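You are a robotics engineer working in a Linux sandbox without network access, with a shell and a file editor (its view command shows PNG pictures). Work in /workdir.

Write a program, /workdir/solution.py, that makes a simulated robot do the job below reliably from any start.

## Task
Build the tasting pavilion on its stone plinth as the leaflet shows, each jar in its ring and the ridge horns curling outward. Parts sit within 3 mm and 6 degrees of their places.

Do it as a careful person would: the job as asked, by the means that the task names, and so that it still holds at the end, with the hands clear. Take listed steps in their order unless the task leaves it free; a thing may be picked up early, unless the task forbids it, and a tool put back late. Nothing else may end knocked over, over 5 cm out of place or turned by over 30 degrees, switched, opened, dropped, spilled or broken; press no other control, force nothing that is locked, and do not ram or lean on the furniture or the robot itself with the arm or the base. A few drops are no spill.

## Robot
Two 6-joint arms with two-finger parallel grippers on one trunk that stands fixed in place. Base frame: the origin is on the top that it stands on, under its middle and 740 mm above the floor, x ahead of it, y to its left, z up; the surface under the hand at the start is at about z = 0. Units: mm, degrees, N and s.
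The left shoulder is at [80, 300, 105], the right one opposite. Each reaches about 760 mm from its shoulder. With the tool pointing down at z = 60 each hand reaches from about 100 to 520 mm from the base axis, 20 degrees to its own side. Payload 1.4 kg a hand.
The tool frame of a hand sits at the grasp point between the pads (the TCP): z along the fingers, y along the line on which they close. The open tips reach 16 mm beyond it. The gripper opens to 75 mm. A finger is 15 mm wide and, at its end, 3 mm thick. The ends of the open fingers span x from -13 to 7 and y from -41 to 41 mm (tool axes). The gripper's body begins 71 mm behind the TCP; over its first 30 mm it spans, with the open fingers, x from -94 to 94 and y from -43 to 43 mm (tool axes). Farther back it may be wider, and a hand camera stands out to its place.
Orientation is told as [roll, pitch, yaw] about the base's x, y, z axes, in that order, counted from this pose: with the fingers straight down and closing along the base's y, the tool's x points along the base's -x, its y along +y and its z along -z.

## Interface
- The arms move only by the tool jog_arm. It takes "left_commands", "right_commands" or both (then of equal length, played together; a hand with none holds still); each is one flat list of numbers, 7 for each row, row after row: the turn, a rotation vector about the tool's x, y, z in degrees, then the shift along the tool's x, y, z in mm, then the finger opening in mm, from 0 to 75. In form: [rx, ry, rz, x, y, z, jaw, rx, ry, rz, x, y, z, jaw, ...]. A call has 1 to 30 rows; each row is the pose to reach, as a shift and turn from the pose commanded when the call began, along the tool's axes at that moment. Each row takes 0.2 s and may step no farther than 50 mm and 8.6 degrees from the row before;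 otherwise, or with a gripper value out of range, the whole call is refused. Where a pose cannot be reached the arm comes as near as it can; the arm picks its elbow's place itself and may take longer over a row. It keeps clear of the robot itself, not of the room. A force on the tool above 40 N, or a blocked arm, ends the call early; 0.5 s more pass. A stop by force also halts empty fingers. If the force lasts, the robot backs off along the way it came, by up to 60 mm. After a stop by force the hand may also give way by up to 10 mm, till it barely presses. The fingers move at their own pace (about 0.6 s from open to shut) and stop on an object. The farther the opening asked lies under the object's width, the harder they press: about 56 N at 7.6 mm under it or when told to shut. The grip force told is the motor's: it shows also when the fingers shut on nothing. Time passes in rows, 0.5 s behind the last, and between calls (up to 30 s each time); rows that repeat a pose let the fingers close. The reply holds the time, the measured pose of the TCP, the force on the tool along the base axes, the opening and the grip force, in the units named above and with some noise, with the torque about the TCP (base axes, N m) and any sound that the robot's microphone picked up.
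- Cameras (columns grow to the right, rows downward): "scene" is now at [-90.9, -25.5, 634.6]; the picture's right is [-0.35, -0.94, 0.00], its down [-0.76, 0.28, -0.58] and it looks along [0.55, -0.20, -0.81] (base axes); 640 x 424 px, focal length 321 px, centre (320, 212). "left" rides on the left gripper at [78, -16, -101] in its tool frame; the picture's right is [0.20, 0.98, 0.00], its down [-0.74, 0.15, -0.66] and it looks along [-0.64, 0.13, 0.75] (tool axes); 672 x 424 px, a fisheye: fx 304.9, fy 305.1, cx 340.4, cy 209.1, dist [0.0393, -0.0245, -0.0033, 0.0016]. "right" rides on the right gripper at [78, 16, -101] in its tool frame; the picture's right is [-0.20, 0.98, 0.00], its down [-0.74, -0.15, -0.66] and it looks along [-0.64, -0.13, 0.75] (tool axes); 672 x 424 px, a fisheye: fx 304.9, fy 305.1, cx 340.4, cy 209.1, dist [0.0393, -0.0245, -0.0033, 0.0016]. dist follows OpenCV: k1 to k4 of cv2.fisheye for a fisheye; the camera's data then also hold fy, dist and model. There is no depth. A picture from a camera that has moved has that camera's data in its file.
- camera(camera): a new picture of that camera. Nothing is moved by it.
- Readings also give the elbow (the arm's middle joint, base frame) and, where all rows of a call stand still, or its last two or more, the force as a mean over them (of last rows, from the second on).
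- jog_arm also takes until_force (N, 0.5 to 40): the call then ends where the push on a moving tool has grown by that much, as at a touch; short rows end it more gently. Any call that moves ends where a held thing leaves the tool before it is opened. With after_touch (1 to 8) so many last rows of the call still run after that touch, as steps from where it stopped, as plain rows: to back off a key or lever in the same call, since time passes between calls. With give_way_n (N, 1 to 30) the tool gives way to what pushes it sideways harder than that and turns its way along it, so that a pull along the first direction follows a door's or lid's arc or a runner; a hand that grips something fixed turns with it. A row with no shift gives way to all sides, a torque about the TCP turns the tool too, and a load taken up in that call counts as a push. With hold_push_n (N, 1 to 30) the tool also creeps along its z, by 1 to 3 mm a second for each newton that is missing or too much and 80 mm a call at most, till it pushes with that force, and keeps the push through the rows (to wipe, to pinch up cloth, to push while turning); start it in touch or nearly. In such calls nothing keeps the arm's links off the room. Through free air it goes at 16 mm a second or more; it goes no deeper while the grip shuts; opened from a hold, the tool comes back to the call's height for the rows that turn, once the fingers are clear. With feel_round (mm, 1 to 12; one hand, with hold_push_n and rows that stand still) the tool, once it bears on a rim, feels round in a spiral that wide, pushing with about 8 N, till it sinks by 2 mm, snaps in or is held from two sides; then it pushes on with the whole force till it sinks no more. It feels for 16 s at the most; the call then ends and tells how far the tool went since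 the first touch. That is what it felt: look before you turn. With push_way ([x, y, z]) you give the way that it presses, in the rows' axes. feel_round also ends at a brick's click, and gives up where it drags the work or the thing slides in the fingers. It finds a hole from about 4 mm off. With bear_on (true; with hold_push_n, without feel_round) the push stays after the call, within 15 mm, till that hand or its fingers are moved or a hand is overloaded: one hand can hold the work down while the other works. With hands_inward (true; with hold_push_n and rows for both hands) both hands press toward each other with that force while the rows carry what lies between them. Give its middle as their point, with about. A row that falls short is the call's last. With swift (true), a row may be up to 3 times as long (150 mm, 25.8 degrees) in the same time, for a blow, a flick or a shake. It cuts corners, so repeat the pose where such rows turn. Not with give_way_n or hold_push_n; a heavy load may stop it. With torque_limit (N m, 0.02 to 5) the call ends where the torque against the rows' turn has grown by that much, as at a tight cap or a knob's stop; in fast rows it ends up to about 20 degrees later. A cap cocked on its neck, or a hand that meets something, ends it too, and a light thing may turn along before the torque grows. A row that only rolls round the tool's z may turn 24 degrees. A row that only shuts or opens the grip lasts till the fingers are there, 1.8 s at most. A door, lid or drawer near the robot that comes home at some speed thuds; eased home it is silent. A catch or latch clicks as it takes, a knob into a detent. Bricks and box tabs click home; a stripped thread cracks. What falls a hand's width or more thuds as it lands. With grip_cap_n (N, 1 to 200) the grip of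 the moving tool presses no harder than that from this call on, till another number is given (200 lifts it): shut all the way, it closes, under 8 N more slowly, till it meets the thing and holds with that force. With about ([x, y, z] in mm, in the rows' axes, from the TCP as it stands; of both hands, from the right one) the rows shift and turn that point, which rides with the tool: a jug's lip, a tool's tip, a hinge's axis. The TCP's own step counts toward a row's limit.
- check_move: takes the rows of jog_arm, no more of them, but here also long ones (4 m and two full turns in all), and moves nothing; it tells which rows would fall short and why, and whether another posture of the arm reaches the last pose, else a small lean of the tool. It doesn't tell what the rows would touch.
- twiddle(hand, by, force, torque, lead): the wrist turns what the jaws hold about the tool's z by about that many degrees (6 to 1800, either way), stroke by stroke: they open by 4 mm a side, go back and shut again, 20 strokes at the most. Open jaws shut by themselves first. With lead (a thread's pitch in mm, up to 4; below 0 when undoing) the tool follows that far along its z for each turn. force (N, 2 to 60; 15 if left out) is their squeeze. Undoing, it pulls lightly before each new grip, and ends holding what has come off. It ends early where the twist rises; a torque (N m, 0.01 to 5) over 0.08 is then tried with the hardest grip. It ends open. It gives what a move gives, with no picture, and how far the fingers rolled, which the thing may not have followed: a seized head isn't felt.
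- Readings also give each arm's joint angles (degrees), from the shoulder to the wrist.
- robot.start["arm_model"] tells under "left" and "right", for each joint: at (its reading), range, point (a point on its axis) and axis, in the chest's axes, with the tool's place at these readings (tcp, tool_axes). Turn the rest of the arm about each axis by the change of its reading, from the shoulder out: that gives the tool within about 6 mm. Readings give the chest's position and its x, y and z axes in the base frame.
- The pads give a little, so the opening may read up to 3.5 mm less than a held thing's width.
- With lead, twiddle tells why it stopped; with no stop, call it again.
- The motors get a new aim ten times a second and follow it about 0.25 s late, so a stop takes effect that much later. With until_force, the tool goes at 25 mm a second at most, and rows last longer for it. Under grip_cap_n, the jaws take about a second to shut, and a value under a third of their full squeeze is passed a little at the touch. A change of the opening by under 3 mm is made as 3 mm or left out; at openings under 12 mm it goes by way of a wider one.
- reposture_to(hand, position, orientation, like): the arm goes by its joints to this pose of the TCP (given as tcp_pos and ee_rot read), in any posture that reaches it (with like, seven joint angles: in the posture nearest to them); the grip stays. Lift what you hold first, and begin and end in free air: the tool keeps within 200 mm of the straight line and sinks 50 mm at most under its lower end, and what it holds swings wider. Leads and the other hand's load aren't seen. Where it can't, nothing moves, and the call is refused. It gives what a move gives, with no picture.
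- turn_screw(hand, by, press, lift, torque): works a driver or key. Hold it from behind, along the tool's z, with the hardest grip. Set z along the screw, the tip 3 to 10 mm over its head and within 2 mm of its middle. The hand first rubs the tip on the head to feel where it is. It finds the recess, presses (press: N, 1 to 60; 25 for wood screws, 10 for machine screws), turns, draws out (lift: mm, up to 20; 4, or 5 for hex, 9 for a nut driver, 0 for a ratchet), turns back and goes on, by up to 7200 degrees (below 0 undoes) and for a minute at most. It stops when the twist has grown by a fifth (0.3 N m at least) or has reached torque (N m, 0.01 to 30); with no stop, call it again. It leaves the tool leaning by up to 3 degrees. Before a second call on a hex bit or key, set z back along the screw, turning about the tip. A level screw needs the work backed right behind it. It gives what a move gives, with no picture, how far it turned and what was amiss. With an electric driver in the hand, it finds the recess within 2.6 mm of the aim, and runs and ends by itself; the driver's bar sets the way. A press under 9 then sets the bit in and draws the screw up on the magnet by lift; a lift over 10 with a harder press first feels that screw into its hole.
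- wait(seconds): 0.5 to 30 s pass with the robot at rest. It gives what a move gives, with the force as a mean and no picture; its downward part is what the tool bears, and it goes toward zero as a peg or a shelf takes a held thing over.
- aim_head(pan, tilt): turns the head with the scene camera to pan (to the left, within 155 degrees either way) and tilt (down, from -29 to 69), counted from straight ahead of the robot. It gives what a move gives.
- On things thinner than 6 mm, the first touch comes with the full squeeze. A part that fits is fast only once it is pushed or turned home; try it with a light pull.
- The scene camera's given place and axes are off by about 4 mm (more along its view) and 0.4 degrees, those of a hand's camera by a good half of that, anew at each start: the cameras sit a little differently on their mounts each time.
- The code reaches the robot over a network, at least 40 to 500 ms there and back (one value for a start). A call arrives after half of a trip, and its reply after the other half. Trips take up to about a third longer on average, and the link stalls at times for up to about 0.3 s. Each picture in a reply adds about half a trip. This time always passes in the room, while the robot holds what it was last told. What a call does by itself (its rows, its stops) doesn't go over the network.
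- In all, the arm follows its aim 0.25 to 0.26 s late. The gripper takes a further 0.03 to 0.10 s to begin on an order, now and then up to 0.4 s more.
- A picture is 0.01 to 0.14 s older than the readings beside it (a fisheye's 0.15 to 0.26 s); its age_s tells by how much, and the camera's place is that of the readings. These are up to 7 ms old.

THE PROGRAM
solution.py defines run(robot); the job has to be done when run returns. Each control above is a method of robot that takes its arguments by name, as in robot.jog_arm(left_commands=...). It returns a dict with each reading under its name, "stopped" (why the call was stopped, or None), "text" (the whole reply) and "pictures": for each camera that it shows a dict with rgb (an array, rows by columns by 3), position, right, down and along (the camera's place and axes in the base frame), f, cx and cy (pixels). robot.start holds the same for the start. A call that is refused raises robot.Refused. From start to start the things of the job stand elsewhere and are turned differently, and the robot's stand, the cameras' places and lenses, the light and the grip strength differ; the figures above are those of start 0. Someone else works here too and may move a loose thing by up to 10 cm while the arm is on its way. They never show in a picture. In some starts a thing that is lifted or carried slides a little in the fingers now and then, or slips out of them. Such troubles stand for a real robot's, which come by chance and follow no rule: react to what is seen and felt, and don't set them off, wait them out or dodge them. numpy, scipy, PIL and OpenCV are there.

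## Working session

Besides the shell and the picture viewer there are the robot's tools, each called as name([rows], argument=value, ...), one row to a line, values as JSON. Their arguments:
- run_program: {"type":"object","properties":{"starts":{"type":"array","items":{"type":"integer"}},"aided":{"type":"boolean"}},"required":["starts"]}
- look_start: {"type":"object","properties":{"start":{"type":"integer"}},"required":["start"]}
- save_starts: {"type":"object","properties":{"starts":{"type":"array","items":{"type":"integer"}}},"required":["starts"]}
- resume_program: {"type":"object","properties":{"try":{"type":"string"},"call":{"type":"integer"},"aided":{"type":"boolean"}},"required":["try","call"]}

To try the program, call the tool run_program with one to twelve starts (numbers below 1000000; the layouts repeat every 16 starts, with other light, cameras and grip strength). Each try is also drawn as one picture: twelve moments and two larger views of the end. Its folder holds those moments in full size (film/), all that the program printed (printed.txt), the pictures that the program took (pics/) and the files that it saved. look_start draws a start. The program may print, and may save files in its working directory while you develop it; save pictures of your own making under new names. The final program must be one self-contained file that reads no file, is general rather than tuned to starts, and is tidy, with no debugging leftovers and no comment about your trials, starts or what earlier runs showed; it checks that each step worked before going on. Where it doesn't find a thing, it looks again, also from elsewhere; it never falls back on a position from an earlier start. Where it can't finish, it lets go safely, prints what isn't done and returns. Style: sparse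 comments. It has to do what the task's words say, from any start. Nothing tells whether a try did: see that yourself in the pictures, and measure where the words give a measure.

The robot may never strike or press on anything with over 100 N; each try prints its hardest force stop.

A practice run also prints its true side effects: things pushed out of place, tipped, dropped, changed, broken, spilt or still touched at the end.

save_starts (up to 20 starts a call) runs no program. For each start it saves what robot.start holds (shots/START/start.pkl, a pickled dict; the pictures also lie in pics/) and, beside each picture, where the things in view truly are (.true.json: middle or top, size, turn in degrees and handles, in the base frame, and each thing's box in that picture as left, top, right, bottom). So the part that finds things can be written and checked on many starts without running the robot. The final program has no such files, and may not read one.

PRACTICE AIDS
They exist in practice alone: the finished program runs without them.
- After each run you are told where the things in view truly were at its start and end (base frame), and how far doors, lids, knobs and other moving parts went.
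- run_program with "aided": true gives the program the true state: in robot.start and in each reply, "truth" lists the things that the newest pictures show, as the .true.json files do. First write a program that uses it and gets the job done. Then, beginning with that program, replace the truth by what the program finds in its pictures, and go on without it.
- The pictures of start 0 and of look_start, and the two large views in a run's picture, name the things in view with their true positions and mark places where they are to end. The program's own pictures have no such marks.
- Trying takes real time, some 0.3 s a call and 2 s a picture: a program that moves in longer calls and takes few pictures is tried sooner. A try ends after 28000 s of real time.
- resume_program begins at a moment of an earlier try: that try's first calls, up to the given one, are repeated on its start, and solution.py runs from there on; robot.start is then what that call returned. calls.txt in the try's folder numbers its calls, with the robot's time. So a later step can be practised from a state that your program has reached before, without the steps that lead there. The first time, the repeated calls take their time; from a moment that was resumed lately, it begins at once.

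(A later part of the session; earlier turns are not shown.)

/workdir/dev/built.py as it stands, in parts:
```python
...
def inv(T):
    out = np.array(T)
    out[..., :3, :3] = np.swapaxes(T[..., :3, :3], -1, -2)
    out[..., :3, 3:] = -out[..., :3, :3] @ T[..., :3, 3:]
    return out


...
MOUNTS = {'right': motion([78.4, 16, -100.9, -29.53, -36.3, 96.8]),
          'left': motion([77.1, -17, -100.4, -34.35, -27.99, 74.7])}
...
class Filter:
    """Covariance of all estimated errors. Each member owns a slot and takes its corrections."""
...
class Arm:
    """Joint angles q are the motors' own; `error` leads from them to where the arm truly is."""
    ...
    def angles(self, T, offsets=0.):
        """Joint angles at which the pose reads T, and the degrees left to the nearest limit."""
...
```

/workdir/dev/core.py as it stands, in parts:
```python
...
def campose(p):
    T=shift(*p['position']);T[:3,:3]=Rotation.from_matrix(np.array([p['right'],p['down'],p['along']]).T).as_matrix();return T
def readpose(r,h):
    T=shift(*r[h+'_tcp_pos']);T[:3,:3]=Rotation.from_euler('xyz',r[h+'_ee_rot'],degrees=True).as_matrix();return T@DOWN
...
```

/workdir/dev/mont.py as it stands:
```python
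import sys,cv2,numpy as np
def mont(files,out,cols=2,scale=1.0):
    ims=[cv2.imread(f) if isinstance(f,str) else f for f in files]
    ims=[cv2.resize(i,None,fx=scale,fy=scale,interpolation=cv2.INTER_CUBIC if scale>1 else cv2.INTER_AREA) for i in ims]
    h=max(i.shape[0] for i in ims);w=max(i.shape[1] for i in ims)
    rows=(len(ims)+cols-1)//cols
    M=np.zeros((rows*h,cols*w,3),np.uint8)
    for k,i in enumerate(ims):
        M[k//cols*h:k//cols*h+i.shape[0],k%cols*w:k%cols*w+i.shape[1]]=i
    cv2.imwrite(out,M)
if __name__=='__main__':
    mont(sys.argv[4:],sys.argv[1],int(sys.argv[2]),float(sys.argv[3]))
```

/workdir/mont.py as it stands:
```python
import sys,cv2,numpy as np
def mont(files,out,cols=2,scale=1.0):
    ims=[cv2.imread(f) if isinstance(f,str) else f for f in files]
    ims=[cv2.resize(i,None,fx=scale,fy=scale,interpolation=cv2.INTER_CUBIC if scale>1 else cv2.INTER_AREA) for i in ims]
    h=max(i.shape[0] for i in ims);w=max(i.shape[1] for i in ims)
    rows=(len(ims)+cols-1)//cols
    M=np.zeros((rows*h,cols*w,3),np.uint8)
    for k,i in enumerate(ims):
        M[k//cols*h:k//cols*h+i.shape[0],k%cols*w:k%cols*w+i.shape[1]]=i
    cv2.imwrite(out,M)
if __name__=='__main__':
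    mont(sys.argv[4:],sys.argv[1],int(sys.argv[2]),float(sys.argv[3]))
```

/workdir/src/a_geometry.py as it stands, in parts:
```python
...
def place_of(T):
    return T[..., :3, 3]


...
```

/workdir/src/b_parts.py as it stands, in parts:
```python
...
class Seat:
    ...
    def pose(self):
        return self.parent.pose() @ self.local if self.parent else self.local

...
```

```bash
cd /workdir && cat src/g_act.py dev/core.py dev/u6.py; cat shots/0/*.true.json | head -150
```

```text
# ---------------------------------------------------------------- moving

PARK = np.array([-95., -15, 70, 75, 90, 0])


def goals(world, kind, body=None):
    plinth = world.plinth
    top = SLAB + SHOULDER
    if kind in ('red jar', 'green jar'):
        return [Seat(plinth, shift(HALL, 27 if kind == 'red jar' else -27, SLAB), 7)]
    if kind == 'post':
        return [Seat(plinth, shift(x, y, SLAB), 22) for x, y in SOCKETS]
    if kind == 'long beam':
        return [Seat(plinth, shift(HALL + x, 0, top), 24.5, (0, 2, 4, 6)) for x in (48, -48)]
    if kind == 'short beam':
        return [Seat(plinth, shift(HALL, y, top + 12) @ turn(Z, 90), 12.5) for y in (-70, 70)]
    if kind == 'wide roof':
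        return [Seat(plinth, shift(HALL, 0, top + 24 - EAVE), EAVE + 1)]
    if kind == 'steep roof':
        return [Seat(world.all('wide roof')[0], shift(z=POCKET), 13)]
    if kind == 'horn':
        return [Seat(world.all('steep roof')[0], turn(Z, a) @ shift(0, -24, RIDGE), 10) for a in (0, 180)]
    return [Seat(plinth, shift(-82.5, 0, SLAB), 5.5, (10, 12, 14, 16, 18), 4.5)]


def seat_of(body):
    depth = {'post': 20, 'horn': 10, 'sign': 8}[body.kind] if body.parent else 14
    return Seat(body.parent, body.local, depth)


class Hands:
    def __init__(self, world):
        self.world, self.robot, self.plan = world, world.robot, Planner(world)

    def sync(self, arm):
        """Ties the robot's own command to the present pose, from which the rows are counted."""
        T = arm.chain(arm.q)[5]
        angles = Rotation.from_matrix((T @ DOWN)[:3, :3]).as_euler('xyz', degrees=True)
        arm.aim = arm.q
        self.world.read(self.robot.reposture_to(hand=arm.name, position=place_of(T).tolist(),
                                                orientation=angles.tolist()))

    def jog(self, arm, rows, **options):
        for k in range(0, len(rows), 20):
            part = np.array(rows[k:k + 20])
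            steps = amount(inv(arm.chain(arm.aim)[5]) @ arm.chain(part)[5])
            commands = np.c_[steps[:, 3:], steps[:, :3], np.full(len(part), arm.opening)].ravel().tolist()
            reply = self.robot.jog_arm(**{arm.name + '_commands': commands}, **options)
            arm.aim = part[-1]
            self.world.read(reply)
            if reply['stopped']:
                arm.aim = arm.q
                raise Trouble(str(reply['stopped']))

    def follow(self, arm, path, step=32.):
        """Runs through joint angles, slower where things are near and with a halt at each corner."""
        rows, load = [], arm.held and (arm.held.shape, arm.held.local)
        for a, b in zip([arm.aim] + path[1:], path[1:]):
            q = np.vstack([a, between(a, b, .5)])
            T = arm.chain(q)[5]
            moves = amount(inv(T[:-1]) @ T[1:])
            gaps = np.repeat(self.plan.clearance(arm, q[::4], arm.jaw, load=load, within=30.), 4)[:len(moves)]
            pace = np.maximum(norm(moves[:, :3], axis=1), norm(moves[:, 3:], axis=1) * 4.5)
            time = np.r_[0, np.cumsum(pace / np.clip(gaps * 1.1, 7, step) + 1e-6)]
            count = int(np.ceil(time[-1]))
            shares = np.interp(np.arange(1, count + 1) * time[-1] / count, time, np.linspace(0, 1, len(q)))
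            rows += list(a + (b - a) * shares[:, None]) + [b]
        self.jog(arm, rows)

    def go(self, arm, q):
        self.follow(arm, self.plan.path(arm, q, max(arm.jaw, arm.opening)))

    def park(self, arm):
        q = PARK * (-arm.side, 1, 1, 1, 1, 1)
        if abs(arm.q - q).max() > 3:
            self.go(arm, q)

    def grip(self, arm, opening, rows=4):
        arm.opening = float(opening)
        self.jog(arm, [arm.aim] * rows)


import glob,pickle,json,time,sys
src=''.join(open(f).read() for f in sorted(glob.glob('/workdir/src/[a-z]_*.py')))
open('/workdir/dev/built.py','w').write(src)
from built import *
from mont import mont
np.set_printoptions(precision=2,suppress=True,linewidth=190)
def campose(p):
    T=shift(*p['position']);T[:3,:3]=Rotation.from_matrix(np.array([p['right'],p['down'],p['along']]).T).as_matrix();return T
def readpose(r,h):
    T=shift(*r[h+'_tcp_pos']);T[:3,:3]=Rotation.from_euler('xyz',r[h+'_ee_rot'],degrees=True).as_matrix();return T@DOWN
NAMES={'teak post':'post','jam tasting jar':'red jar','choco tasting jar':'green jar','ridge horn':'horn','tasting sign':'sign','stone plinth':'plinth','parts holder':'rack'}
def truth(s):
    d={}
    for f in glob.glob(f'/workdir/shots/{s}/pics/*.true.json'):
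        for t in json.load(open(f))['things']:d[(NAMES.get(t['name'],t['name']),tuple(t['centre']))]=t
    o=[(k,shift(*c[:2],t['foot_top_z'][0])@turn(Z,t['yaw']+90)@shift(y=6*(k=='horn'))) for (k,c),t in sorted(d.items())]
    P=[T for k,T in o if k=='post'];T=P[0].copy();T[:3,3]=np.mean([place_of(p) for p in P],0)
    return o+[('rack',T@shift(-25,0,-10))]
def overlay(view,items,scale=2,box=None,balls=False):
    im=cv2.resize(np.ascontiguousarray(view.rgb[...,::-1]).astype(np.uint8),None,fx=scale,fy=scale,interpolation=cv2.INTER_CUBIC)
    for k,(sh,T) in enumerate(items):
        i=view.visible(sh,T,view.blockers+items[:k]+items[k+1:])[0]
        for p in view.project(carry(T,sh.edge[i])):
            x,y=np.round((p+.5)*scale-.5).astype(int);im[y:y+1+(scale>3),x:x+1+(scale>3)]=[(0,255,0),(255,0,255),(255,255,0),(0,255,255)][k%4]
    if balls:
        for c,r in zip(*view.balls):
            u=view.project(c[None])[0];d=norm(c-place_of(view.pose))
            if view.shows(u):cv2.circle(im,tuple(int(v) for v in u*scale),int(r/d*view.focal[0]*scale),(0,0,255),1)
    if view.fisheye:im=im[::-1,::-1]
    if box:im=im[box[1]*scale:box[3]*scale,box[0]*scale:box[2]*scale]
    return np.ascontiguousarray(im)
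from core import *
class R:pass
LEAF={0:(651,0,2),1:(655,-25,0),2:(655,60,0),3:(600,-20,0),4:(648,75,-4),5:(666,72,0),6:(617,168,0),7:(663,-30,-2),8:(648,-54,1),9:(600,45,2),10:(660,69,0),11:(485,132,-2),12:(660,60,0),13:(657,-45,0),14:(609,117,0),15:(660,60,0)}
def setup(s):
    r=R();r.start=pickle.load(open(f'../shots/{s}/start.pkl','rb'));W=World(r);used=[]
    for k,T in truth(s):
        b=[b for b in W.all(k) if b not in used][0];used.append(b)
        if not b.parent:b.put(None,T,ON_TABLE)
    if s in(6,11):W.plinth.put(None,shift(307,-200) if s==6 else shift(257,-250),ON_TABLE)
    W.leaflet.put(None,shift(*LEAF[s][:2])@turn(Z,LEAF[s][2]),ON_TABLE)
    W.table[:]=(GRID[...,1]<300)&(GRID[...,1]>-720)&(GRID[...,0]<680)
    for a in W.arms:a.q=PARK*(-a.side,1,1,1,1,1)
    return W
def desc(h):
    g=h.grip.pose;return f'{h.arm.name[0]}#{h.number} c{h.cost:.1f}'+(f' l{h.lean}' if h.lean else '')
if __name__=='__main__':
  for s in map(int,sys.argv[1:]):
    W=setup(s);P=Planner(W);out=[];t0=time.time()
    for kind in('red jar','green jar','post','long beam','short beam','wide roof','steep roof','horn','sign'):
        todo=W.all(kind);G=goals(W,kind)
        for b,g in zip(todo,G):
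            t=time.time()
            try:
                legs=P.route(b,seat_of(b),[g]);out.append(f'{kind}: '+' | '.join(desc(a)+'>'+desc(c) for a,c in legs)+f' ({time.time()-t:.0f}s)'*(time.time()-t>2))
            except Trouble as e:out.append(f'{kind}: FAIL')
            b.put(g.parent,g.local,IN_SEAT)
    print(s,round(time.time()-t0),'; '.join(out),flush=True)cat: 'shots/0/*.true.json': No such file or directory
```

```bash
cd /workdir && ls shots/0 shots/0/pics v | head -150; cat shots/0/pics/000_scene.true.json | python -c "
import json,sys
d=json.load(sys.stdin)
for t in d['things']:print(t)
print([k for k in d])"; cat dev/ex.py; cat dev/mont.py
```

```text
shots/0:
pics
start.pkl

shots/0/pics:
000_left.json
000_left.png
000_left.true.json
000_right.json
000_right.png
000_right.true.json
000_scene.json
000_scene.png
000_scene.true.json

v:
a.png
b.png
left.png
right.png
{'name': 'teak post', 'centre': [294.0, 128.0, 79.0], 'size': [16.0, 16.0, 138.0], 'yaw': -90.0, 'tilt': 0, 'foot_top_z': [10.0, 149.0], 'box': [164, 227, 193, 263]}
{'name': 'teak post', 'centre': [295.0, 68.0, 79.0], 'size': [16.0, 16.0, 138.0], 'yaw': -90.0, 'tilt': 0, 'foot_top_z': [10.0, 149.0], 'box': [198, 217, 222, 254]}
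{'name': 'teak post', 'centre': [295.0, 8.0, 79.0], 'size': [16.0, 16.0, 138.0], 'yaw': -90.0, 'tilt': 0, 'foot_top_z': [10.0, 149.0], 'box': [230, 208, 249, 246]}
{'name': 'teak post', 'centre': [295.0, -52.0, 79.0], 'size': [16.0, 16.0, 138.0], 'yaw': -90.0, 'tilt': 0, 'foot_top_z': [10.0, 149.0], 'box': [260, 199, 276, 238]}
{'name': 'jam tasting jar', 'centre': [503.0, -306.0, 32.0], 'size': [44.0, 44.0, 63.0], 'yaw': 1.0, 'tilt': 0, 'foot_top_z': [0.0, 63.0], 'box': [334, 130, 351, 157]}
{'name': 'choco tasting jar', 'centre': [581.0, -364.0, 32.0], 'size': [44.0, 44.0, 63.0], 'yaw': -53.0, 'tilt': 0, 'foot_top_z': [0.0, 63.0], 'box': [342, 121, 358, 135]}
{'name': 'long beam', 'centre': [403.0, 8.0, 6.0], 'size': [190.0, 18.0, 12.0], 'yaw': -90.0, 'tilt': 0, 'foot_top_z': [0.0, 12.0], 'box': [195, 196, 276, 225]}
{'name': 'long beam', 'centre': [149.0, 156.0, 6.0], 'size': [190.0, 18.0, 12.0], 'yaw': 92.0, 'tilt': 0, 'foot_top_z': [0.0, 12.0], 'box': [131, 310, 237, 360]}
{'name': 'short beam', 'centre': [479.0, 34.0, 6.0], 'size': [146.0, 18.0, 12.0], 'yaw': 86.0, 'tilt': 0, 'foot_top_z': [0.0, 12.0], 'box': [190, 180, 250, 200]}
{'name': 'short beam', 'centre': [400.0, -119.0, 6.0], 'size': [146.0, 18.0, 12.0], 'yaw': 5.0, 'tilt': 0, 'foot_top_z': [0.0, 12.0], 'box': [274, 174, 302, 221]}
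{'name': 'wide roof', 'centre': [297.0, -621.0, 31.0], 'size': [224.0, 176.0, 61.0], 'yaw': 168.0, 'tilt': 0, 'foot_top_z': [0.0, 61.0], 'box': [452, 136, 541, 208]}
{'name': 'steep roof', 'centre': [562.0, -542.0, 37.0], 'size': [104.0, 62.0, 74.0], 'yaw': 64.0, 'tilt': 0, 'foot_top_z': [0.0, 74.0]}
{'name': 'ridge horn', 'centre': [245.0, -13.0, 27.0], 'size': [23.0, 8.0, 33.0], 'yaw': -90.0, 'tilt': 0, 'foot_top_z': [10.0, 43.0], 'box': [253, 252, 264, 263]}
{'name': 'ridge horn', 'centre': [245.0, -68.0, 27.0], 'size': [23.0, 8.0, 33.0], 'yaw': -90.0, 'tilt': 0, 'foot_top_z': [10.0, 43.0], 'box': [279, 244, 289, 255]}
{'name': 'tasting sign', 'centre': [242.0, 98.0, 35.0], 'size': [90.0, 5.0, 50.0], 'yaw': -90.0, 'tilt': 0, 'foot_top_z': [10.0, 60.0], 'box': [180, 264, 230, 287]}
{'name': 'stone plinth', 'centre': [307.0, -300.0, 21.0], 'size': [250.0, 195.0, 42.0], 'yaw': -90.0, 'tilt': 0, 'foot_top_z': [0.0, 42.0], 'box': [308, 161, 410, 254]}
['time_s', 'things']
import pickle,time
class X:
    def __init__(s,robot):
        s.r=robot;s.last=robot.start;s.cmd={};s.kin={h:Kin(robot.start['arm_model'][h]) for h in('left','right')}
        s.jaw={'left':75,'right':75};s.log=[];s.n=0
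    def sync(s,h,T):
        s.last=s.r.reposture_to(hand=h,position=[float(v) for v in T[:3,3]],orientation=[float(v) for v in eul(T)]);s.cmd[h]=T.copy()
        s.rep(h,'sync')
    def rep(s,h,tag=''):
        M=read(s.last,h);C=s.cmd[h]
        print(tag,h,'t',s.last['clock'],'cmd',np.round(C[:3,3],1),'err',np.round(M[:3,3]-C[:3,3],1),np.round(vr(M[:3,:3]@C[:3,:3].T),1),'F',s.last[h+'_ft_force'],'q',s.last[h+'_joint angles'],'w',s.last[h+'_grip_width'],s.last['stopped'])
    def go(s,h,G,jaw=None,step=35,hold=1,**kw):
        if jaw is not None:s.jaw[h]=jaw
        C=s.cmd[h];D=inv(C)@G;w=vr(D[:3,:3]);n=int(max(1,np.ceil(np.linalg.norm(w)/7),np.ceil(np.linalg.norm(D[:3,3])/step)))
        if n>28:
            s.go(h,C@T_(rv(w/2),D[:3,3]/2),step=step,hold=0);return s.go(h,G,step=step,hold=hold,**kw)
        rows=[]
        for i in list(range(1,n+1))+[n]*hold: rows+=[*(w*i/n),*(D[:3,3]*i/n),s.jaw[h]]
        s.last=s.r.jog_arm(**{h+'_commands':[float(v) for v in rows]},**kw);s.cmd[h]=G.copy()
        s.rep(h,'go')
        if s.last['stopped']:print(s.last['text'])
        return s.last
    def shot(s,cam,tag=''):
        r=s.r.camera(camera=cam);p=dict(r['pictures'][cam])
        e=dict(tag=tag,cam=cam,pic=p,read={k:v for k,v in r.items() if k not in('pictures',)},last={k:v for k,v in s.last.items() if k not in('pictures',)},cmd={k:v.copy() for k,v in s.cmd.items()})
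        s.log.append(e);return e
    def save(s): pickle.dump(s.log,open('log.pkl','wb'))
    def q(s,h): return np.array(s.last[h+'_joint angles'])[IDX]
    def jgo(s,h,G,jaw=None,hold=1,verbose=False):
        k=s.kin[h];q0,e=k.ik(s.cmd[h],s.q(h));q1,e=k.ik(G,q0,m=2)
        if e>.3:q1,e=k.ik(G,None,m=2)
        if e>.3:print('unreachable',G[:3,3]);return False
        if jaw is not None:s.jaw[h]=jaw
        n=1
        while True:
            Ts=[k.fk(q0+(q1-q0)*i/n) for i in range(n+1)]
            if all(np.linalg.norm(a[:3,3]-b[:3,3])<40 and np.linalg.norm(vr(a[:3,:3].T@b[:3,:3]))<8 for a,b in zip(Ts,Ts[1:])):break
            n+=1
        Ts=Ts[1:]+[Ts[-1]]*hold
        while Ts:
            rows=[]
            for T in Ts[:30]:
                D=inv(s.cmd[h])@T;rows+=[*vr(D[:3,:3]),*D[:3,3],s.jaw[h]]
            s.last=s.r.jog_arm(**{h+'_commands':[float(v) for v in rows]});s.cmd[h]=Ts[:30][-1];Ts=Ts[30:]
            M=read(s.last,h)
            if np.linalg.norm(M[:3,3]-s.cmd[h][:3,3])>8 or s.last['stopped']:
                print('OFF',[l for l in s.last['text'].split('\n') if not l.startswith(('left_','right_','chest','head'))]);s.rep(h);s.sync(h,M);return False
        if verbose:s.rep(h)
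        return True
import sys,cv2,numpy as np
def mont(files,out,cols=2,scale=1.0):
    ims=[cv2.imread(f) if isinstance(f,str) else f for f in files]
    ims=[cv2.resize(i,None,fx=scale,fy=scale,interpolation=cv2.INTER_CUBIC if scale>1 else cv2.INTER_AREA) for i in ims]
    h=max(i.shape[0] for i in ims);w=max(i.shape[1] for i in ims)
    rows=(len(ims)+cols-1)//cols
    M=np.zeros((rows*h,cols*w,3),np.uint8)
    for k,i in enumerate(ims):
        M[k//cols*h:k//cols*h+i.shape[0],k%cols*w:k%cols*w+i.shape[1]]=i
    cv2.imwrite(out,M)
if __name__=='__main__':
    mont(sys.argv[4:],sys.argv[1],int(sys.argv[2]),float(sys.argv[3]))
```

View /workdir/start0/pics/000_scene.png

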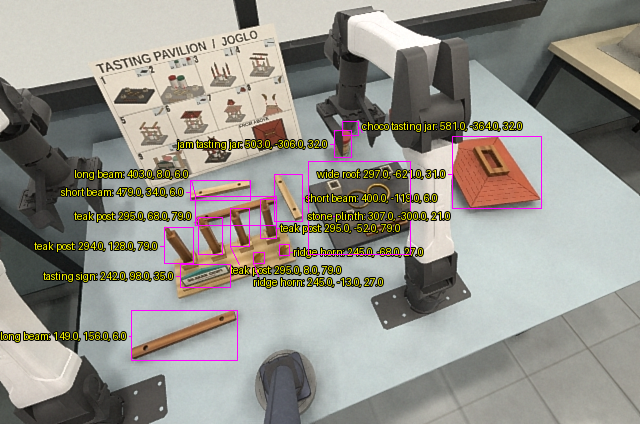

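```bash
cd /workdir && ls runs/002_start0/pics runs/003_start0/pics | grep png | tr '\n' ' '; python -c "
import pickle
for r in ('002','003'):
    L=pickle.load(open(f'runs/{r}_start0/log.pkl','rb'))
    print(r,[(i,e['tag'],e['cam']) for i,e in enumerate(L)])
"; cat runs/003_start0/calls.txt | head -20; cat dev/u4.py
```

```text
000_left.png 000_right.png 000_scene.png 004_right.png 007_right.png 009_right.png 011_right.png 013_right.png 016_right.png 018_right.png 021_right.png 024_right.png 027_right.png 031_right.png 033_right.png 035_right.png 038_right.png 040_right.png 042_right.png 045_right.png 047_right.png 052_right.png 055_right.png 057_right.png 059_right.png 064_left.png 067_left.png 069_left.png 071_left.png 074_left.png 076_left.png 078_left.png 081_left.png 084_left.png 087_left.png 089_left.png 090_scene.png 000_left.png 000_right.png 000_scene.png 006_right.png 008_right.png 010_right.png 013_right.png 015_right.png 017_right.png 020_right.png 023_left.png 026_left.png 028_left.png 030_left.png 033_left.png 035_left.png 037_left.png 041_left.png 044_left.png 046_left.png 049_left.png 051_left.png 058_right.png 061_right.png 065_right.png 068_right.png 072_right.png 075_right.png 079_right.png 082_right.png 086_right.png 089_right.png 093_right.png 096_right.png 100_right.png 104_right.png 107_right.png 111_right.png 114_right.png 118_right.png 121_right.png 125_right.png 128_right.png 132_right.png 135_right.png 139_right.png 142_right.png 145_right.png 149_right.png 152_right.png 155_right.png 159_right.png 162_right.png 164_right.png 166_right.png 169_right.png 171_right.png 173_right.png 176_right.png 178_right.png 180_right.png 182_right.png 184_right.png 187_right.png 189_right.png 191_right.png 194_right.png 196_right.png 198_right.png 200_right.png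 202_right.png 206_right.png 208_right.png 210_right.png 214_right.png 216_right.png 221_right.png 223_right.png 225_right.png 227_right.png 229_right.png 231_right.png 236_left.png 238_left.png 240_left.png 242_left.png 244_left.png 246_left.png 249_left.png 253_left.png 255_left.png 257_left.png 260_left.png 262_scene.png 002 [(0, 'plinth', 'right'), (1, 'plinth', 'right'), (2, 'plinth', 'right'), (3, 'plinth', 'right'), (4, 'plinth', 'right'), (5, 'plinth', 'right'), (6, 'plinth', 'right'), (7, 'plinth', 'right'), (8, 'plinth', 'right'), (9, 'plinth', 'right'), (10, 'roof', 'right'), (11, 'roof', 'right'), (12, 'roof', 'right'), (13, 'roof', 'right'), (14, 'roof', 'right'), (15, 'roof', 'right'), (16, 'roof', 'right'), (17, 'roof', 'right'), (18, 'horn', 'right'), (19, 'horn', 'right'), (20, 'horn', 'right'), (21, 'horn', 'right'), (22, 'leaf', 'left'), (23, 'leaf', 'left'), (24, 'leaf', 'left'), (25, 'leaf', 'left'), (26, 'leaf', 'left'), (27, 'leaf', 'left'), (28, 'leaf', 'left'), (29, 'leaf', 'left'), (30, 'sign', 'left'), (31, 'sign', 'left'), (32, 'sign', 'left'), (33, '', 'scene')]
003 [(0, 'jaw', 'right'), (1, 'jaw', 'right'), (2, 'jaw', 'right'), (3, 'jaw', 'right'), (4, 'jaw', 'right'), (5, 'jaw', 'right'), (6, 'jaw', 'right'), (7, 'jaw', 'left'), (8, 'jaw', 'left'), (9, 'jaw', 'left'), (10, 'jaw', 'left'), (11, 'jaw', 'left'), (12, 'jaw', 'left'), (13, 'jaw', 'left'), (14, 'grip', 'left'), (15, 'grip', 'left'), (16, 'grip', 'left'), (17, 'grip', 'left'), (18, 'grip', 'left'), (19, 'cal', 'right'), (20, 'cal', 'right'), (21, 'cal', 'right'), (22, 'cal', 'right'), (23, 'cal', 'right'), (24, 'cal', 'right'), (25, 'cal', 'right'), (26, 'cal', 'right'), (27, 'cal', 'right'), (28, 'cal', 'right'), (29, 'cal', 'right'), (30, 'cal', 'right'), (31, 'cal', 'right'), (32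, 'cal', 'right'), (33, 'cal', 'right'), (34, 'cal', 'right'), (35, 'cal', 'right'), (36, 'cal', 'right'), (37, 'cal', 'right'), (38, 'cal', 'right'), (39, 'cal', 'right'), (40, 'cal', 'right'), (41, 'cal', 'right'), (42, 'cal', 'right'), (43, 'cal', 'right'), (44, 'cal', 'right'), (45, 'cal', 'right'), (46, 'cal', 'right'), (47, 'cal', 'right'), (48, 'cal', 'right'), (49, 'wide', 'right'), (50, 'wide', 'right'), (51, 'wide', 'right'), (52, 'wide', 'right'), (53, 'wide', 'right'), (54, 'wide', 'right'), (55, 'wide', 'right'), (56, 'wide', 'right'), (57, 'steep', 'right'), (58, 'steep', 'right'), (59, 'steep', 'right'), (60, 'steep', 'right'), (61, 'steep', 'right'), (62, 'steep', 'right'), (63, 'steep', 'right'), (64, 'jar', 'right'), (65, 'jar', 'right'), (66, 'jar', 'right'), (67, 'jar', 'right'), (68, 'beam', 'right'), (69, 'beam', 'right'), (70, 'beam', 'right'), (71, 'horn', 'right'), (72, 'horn', 'right'), (73, 'horn', 'right'), (74, 'horn', 'right'), (75, 'horn', 'right'), (76, 'post', 'right'), (77, 'post', 'right'), (78, 'post', 'right'), (79, 'post', 'left'), (80, 'post', 'left'), (81, 'post', 'left'), (82, 'post', 'left'), (83, 'post', 'left'), (84, 'post', 'left'), (85, 'post', 'left'), (86, 'back', 'left'), (87, 'back', 'left'), (88, 'back', 'left'), (89, 'back', 'left'), (90, '', 'scene')]
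1 1.1 s reposture_to
2 2.3 s reposture_to
3 4.8 s jog_arm
4 6.4 s jog_arm
5 6.6 s camera
6 8.6 s jog_arm
7 8.7 s camera
8 10.7 s jog_arm
9 10.9 s camera
10 12.9 s jog_arm
11 13.0 s camera
12 15.0 s jog_arm
13 15.2 s camera
14 16.9 s jog_arm
15 17.1 s camera
16 19.0 s jog_arm
17 19.2 s camera
18 21.4 s jog_arm
19 23.1 s jog_arm
20 23.2 s camera
from core import *
class R:pass
o=[]
for s in range(16):
    r=R();r.start=pickle.load(open(f'../shots/{s}/start.pkl','rb'));W=World(r);t=time.time()
    v=W.picture(W.head,r.start['pictures']['scene']);tr=truth(s);st=[]
    for b in W.bodies:
        if b.parent:continue
        if W.find(b,[v]):
            e=[norm(place_of(T)-place_of(b.pose())) for k,T in tr if k==b.kind];m=W.match(v,b)[0]
            st.append(f'{b.kind[:3]} {min(e,default=-1):.0f} ({m.support:.2f},{m.colour:.2f})')
        else:st.append(b.kind[:3]+' -')
    print(s,round(time.time()-t,1),*st,place_of(W.plinth.pose()) if s in(6,11) else '',place_of(W.leaflet.pose()) if W.leaflet.known() else '')
    o.append(overlay(v,W.shapes(),1))
mont(o,'../v/a.png',4,.78)
```

```bash
cd /workdir/dev && python -c "
import pickle,cv2,numpy as np
from mont import mont
L=pickle.load(open('../runs/002_start0/log.pkl','rb'))
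mont([np.ascontiguousarray(L[i]['pic']['rgb'][::-1,::-1,::-1]) for i in (23,25,27,29)],'../v/a.png',2,1.4)
L=pickle.load(open('../runs/003_start0/log.pkl','rb'))
mont([np.ascontiguousarray(L[i]['pic']['rgb'][::-1,::-1,::-1]) for i in (49,52,55,57,60,63,71,73,75)],'../v/b.png',3,1)
"
```

```text
(no output)
```

View /workdir/v/a.png

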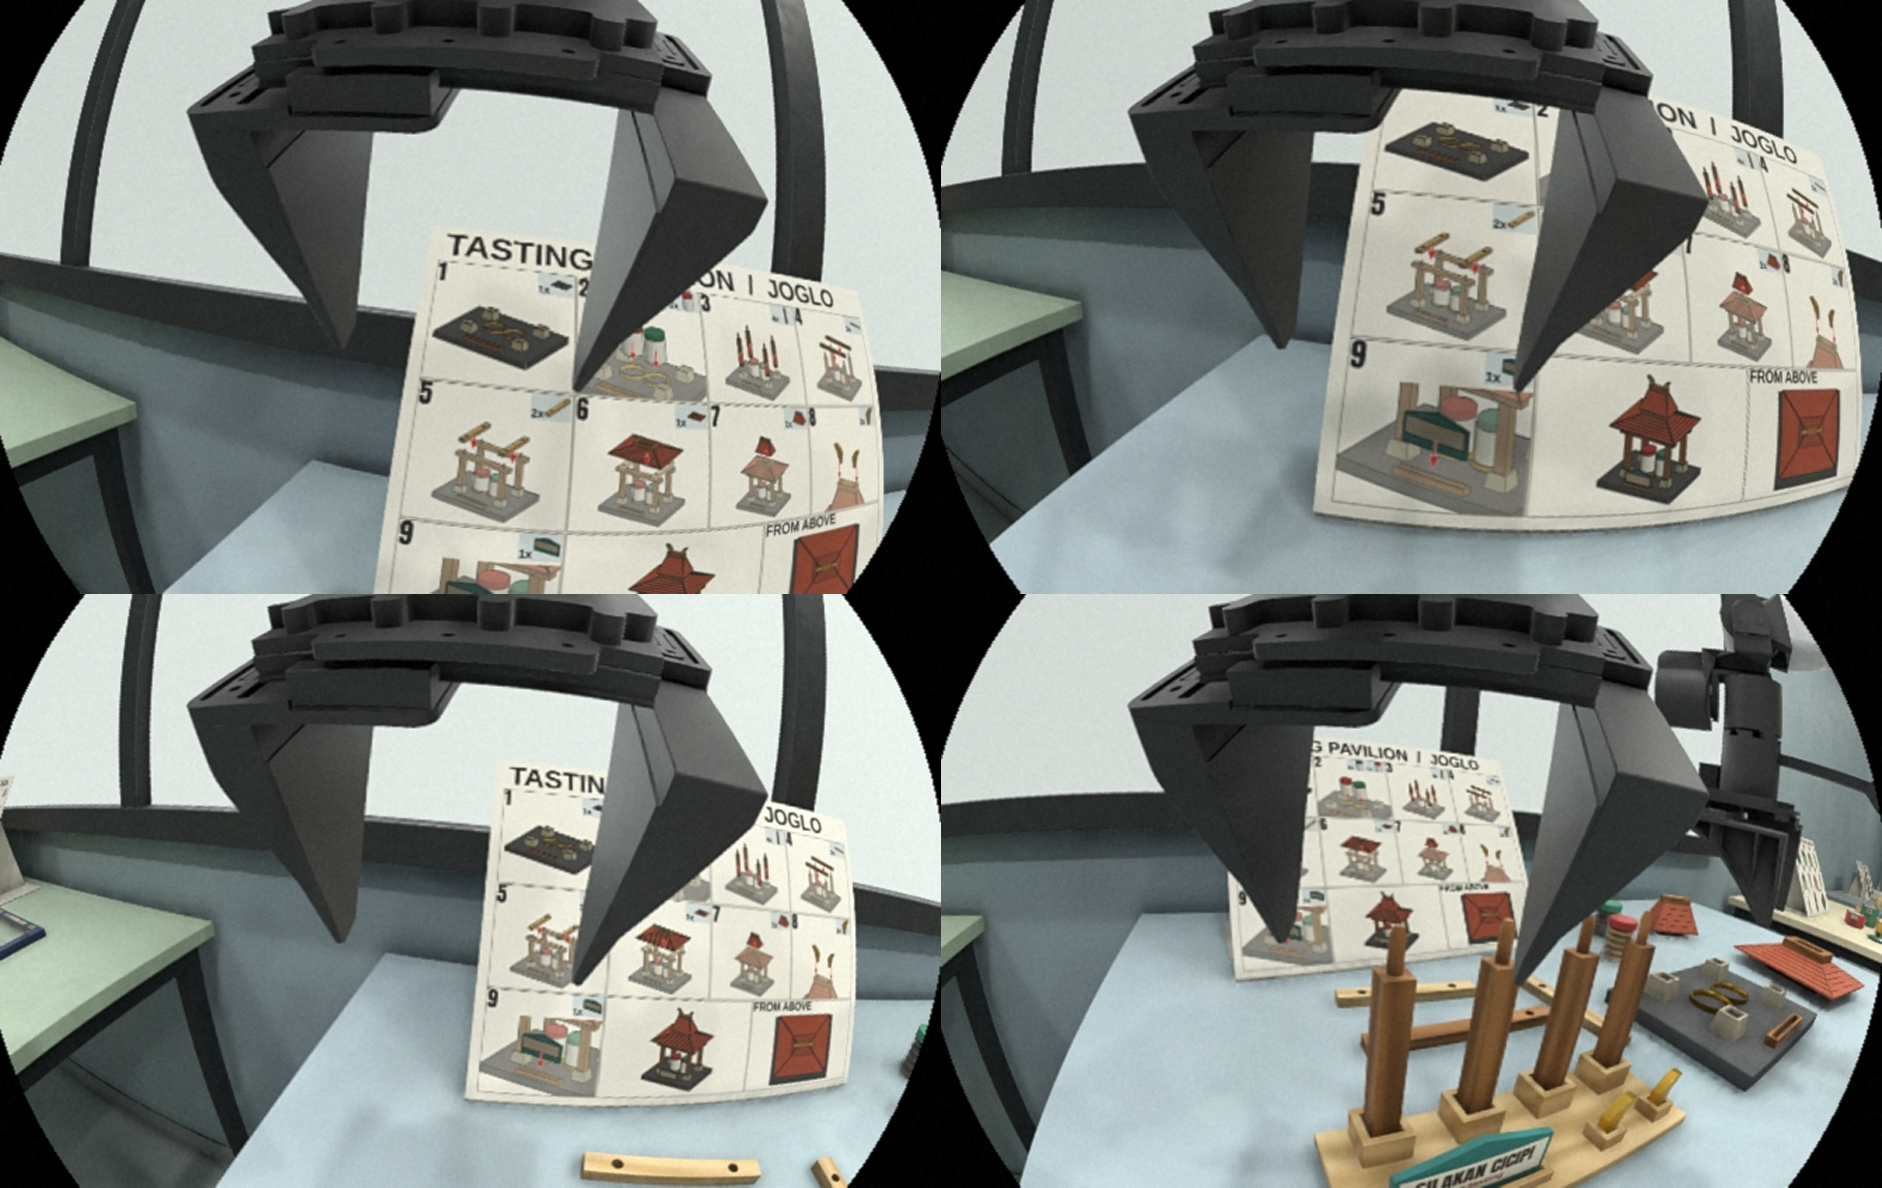

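View /workdir/v/b.png

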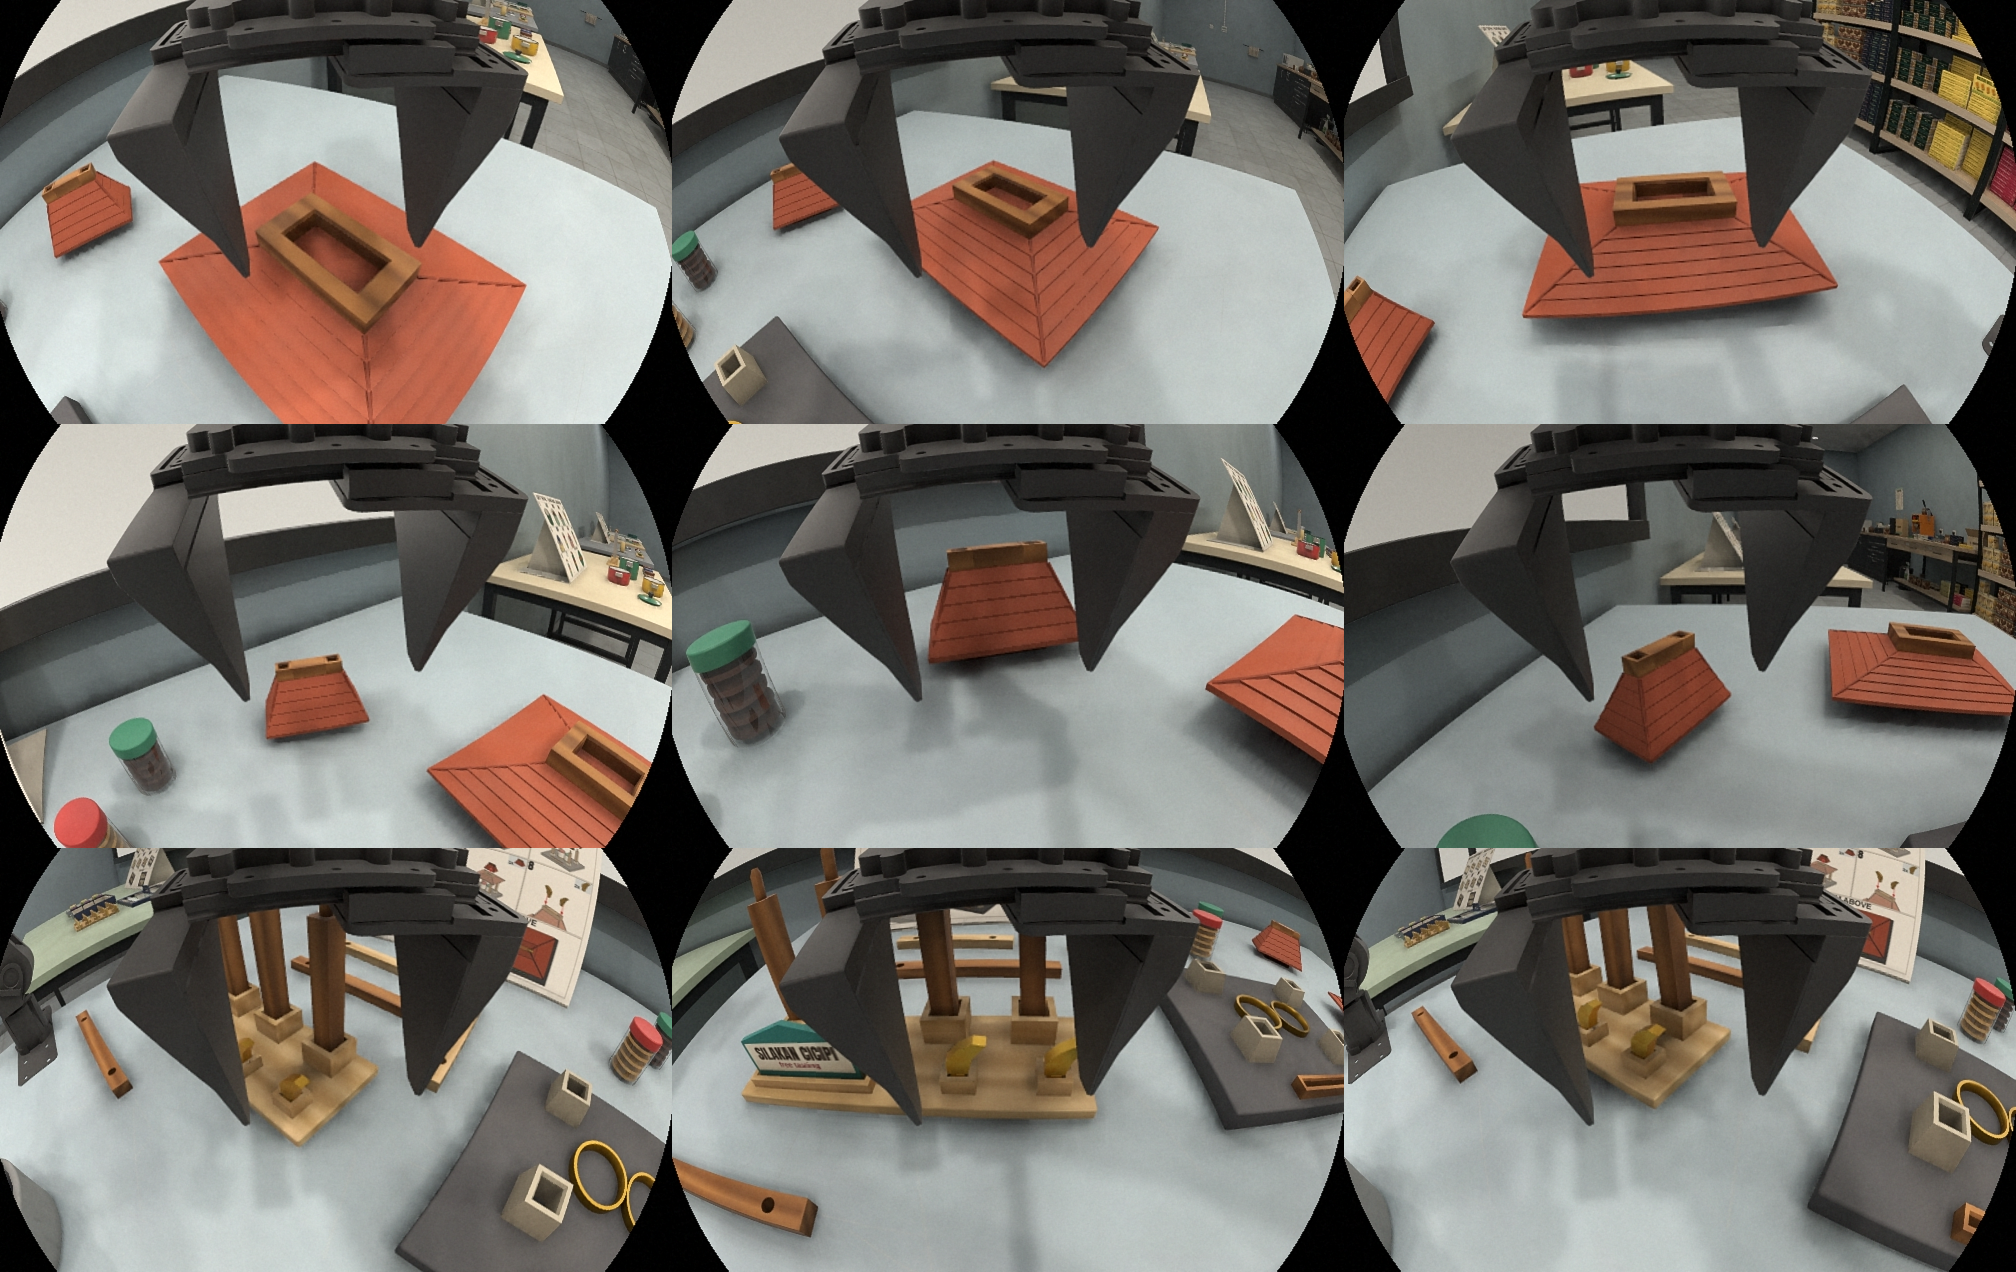

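```bash
cd /workdir/dev && cat > w1.py <<'E'
from core import *
L=pickle.load(open('../runs/003_start0/log.pkl','rb'))
F=Filter();A={h:Arm(h,F) for h in('right','left')}
for h in A:
    rows=[];prev=None
    for e in L:
        if e['cam']!=h:continue
        qa=A[h].angles(e['cmd'][h])[0];q=A[h].angles(readpose(e['last'],h))[0];q2=A[h].angles(campose(e['pic'])@inv(MOUNTS[h]))[0]
        if prev is not None and abs(qa-prev).max()>1:rows.append(np.r_[qa-prev,qa-q,q2-q,qa])
        prev=qa
    R=np.array(rows)
    for j in range(6):
        p=R[:,j]>1;m=R[:,j]<-1
        print(h,j,'pos %.2f+-%.2f neg %.2f+-%.2f'%(R[p,6+j].mean(),R[p,6+j].std(),R[m,6+j].mean(),R[m,6+j].std()),'pic-read %.3f+-%.3f'%(R[:,12+j].mean(),R[:,12+j].std()))
a=A['right']
for q in np.linspace([0,25.6,76.3,79.2,89.7,0],[0,-15,70,75,90,0],6):print(place_of(a.pose(q)),a.pose(q)[:3,2])
for s in range(16):
    st=pickle.load(open(f'../shots/{s}/start.pkl','rb'));print(s,st['left_tcp_pos'],st['left_ee_rot'],st['right_tcp_pos'],st['right_ee_rot'],st['head pan, tilt'],st['pictures']['scene']['position'])
E
python w1.py
```

```text
right 0 pos 0.16+-0.12 neg -0.06+-0.28 pic-read 0.025+-0.062
right 1 pos -0.09+-0.27 neg -0.30+-0.32 pic-read -0.041+-0.046
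right 2 pos 0.32+-0.31 neg 0.16+-0.29 pic-read 0.032+-0.067
right 3 pos -0.10+-0.27 neg -0.31+-0.28 pic-read -0.045+-0.069
right 4 pos 0.15+-0.15 neg -0.21+-0.20 pic-read -0.001+-0.068
right 5 pos 0.17+-0.19 neg -0.09+-0.26 pic-read 0.022+-0.063
left 0 pos 0.03+-0.20 neg -0.13+-0.11 pic-read -0.007+-0.049
left 1 pos 0.26+-0.15 neg -0.04+-0.23 pic-read -0.036+-0.056
left 2 pos 0.03+-0.14 neg -0.23+-0.24 pic-read 0.042+-0.070
left 3 pos 0.26+-0.15 neg -0.07+-0.23 pic-read -0.068+-0.066
left 4 pos 0.24+-0.15 neg -0.37+-0.20 pic-read -0.045+-0.067
left 5 pos 0.28+-0.12 neg -0.19+-0.12 pic-read -0.000+-0.037
[ 397.57 -299.13  111.87] [-0.02  0.01 -1.  ]
[ 401.34 -299.3   161.74] [ 0.16  0.   -0.99]
[ 397.08 -299.48  213.01] [ 0.33  0.   -0.94]
[ 384.43 -299.65  264.33] [ 0.49  0.   -0.87]
[ 363.28 -299.83  314.31] [ 0.64  0.   -0.77]
[ 333.75 -300.    361.51] [ 0.77  0.   -0.64]
0 [397.6, 296.4, 111.6] [-0.3, 1.1, 0.1] [398.8, -296.4, 118.4] [0.3, 1.6, -0.3] [-20.3, 54.2] [-90.9 -25.5 634.6]
1 [398.5, 296.4, 112.1] [-0.3, 0.8, 0.0] [398.9, -296.2, 118.4] [0.4, 1.7, -0.1] [-21.7, 57.8] [-95.2 -25.7 630.1]
2 [398.4, 295.8, 102.4] [-0.4, 0.9, -0.1] [399.4, -296.3, 116.1] [0.2, 1.5, -0.2] [-9.4, 59.3] [-92.8 -11.2 628.2]
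3 [397.0, 297.0, 112.0] [-0.2, 1.3, 0.1] [398.2, -296.5, 118.6] [0.4, 1.9, 0.4] [-27.9, 60.1] [-100.7  -31.4  627.4]
4 [396.7, 296.5, 125.5] [-0.4, 1.3, -0.1] [395.9, -296.3, 126.3] [0.4, 2.2, 0.0] [-10.1, 58.4] [-91.9 -12.2 629.4]
5 [395.0, 296.4, 111.9] [-0.3, 1.8, 0.1] [398.6, -296.1, 118.4] [0.5, 1.8, 0.9] [-25.9, 59.3] [-98.9 -29.8 628.2]
6 [398.1, 295.7, 128.3] [-0.5, 1.1, -0.1] [269.9, -468.1, 125.0] [-0.6, -0.1, -0.3] [-7.9, 54.7] [-87.6 -10.1 634. ]
7 [398.5, 297.5, 102.3] [-0.8, 0.9, 0.3] [398.8, -295.7, 118.6] [0.5, 1.6, -0.2] [-16.3, 46.3] [-82.2 -22.8 645.2]
8 [398.5, 296.3, 112.1] [-0.3, 1.0, 0.0] [398.5, -296.5, 118.5] [0.3, 1.8, -0.1] [-16.5, 55.6] [-90.8 -20.4 632.8]
9 [397.6, 296.4, 111.6] [-0.3, 1.1, 0.1] [398.9, -296.4, 118.2] [0.3, 1.7, -0.1] [-17.6, 49.8] [-85.7 -23.6 640.4]
10 [398.6, 296.2, 127.1] [-0.4, 0.9, 0.0] [392.6, -296.2, 123.1] [0.4, 2.3, 0.0] [-17.1, 55.1] [-90.5 -21.3 633.4]
11 [388.6, 220.8, 121.2] [-0.1, 0.9, 0.1] [398.3, -296.2, 117.8] [0.3, 1.9, 0.0] [-30.8, 61.1] [-103.3  -33.8  626.2]
12 [398.8, 296.3, 111.4] [-0.4, 0.8, 0.0] [398.7, -296.1, 118.5] [0.4, 1.7, 0.0] [-17.5, 58.5] [-94.2 -20.8 629.3]
13 [398.8, 296.1, 118.2] [-0.3, 0.9, 0.0] [395.4, -295.6, 125.0] [0.3, 2.3, -0.7] [-28.3, 55.8] [-96.7 -34.1 632.5]
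14 [395.9, 296.3, 112.4] [-0.3, 1.6, 0.0] [398.8, -295.9, 118.5] [0.5, 1.7, -0.1] [-21.9, 59.4] [-96.9 -25.4 628.3]
15 [397.2, 296.9, 112.3] [-0.2, 1.2, 0.0] [398.1, -296.0, 118.9] [0.4, 1.9, 0.0] [-18.8, 58.0] [-94.1 -22.4 629.9]
```

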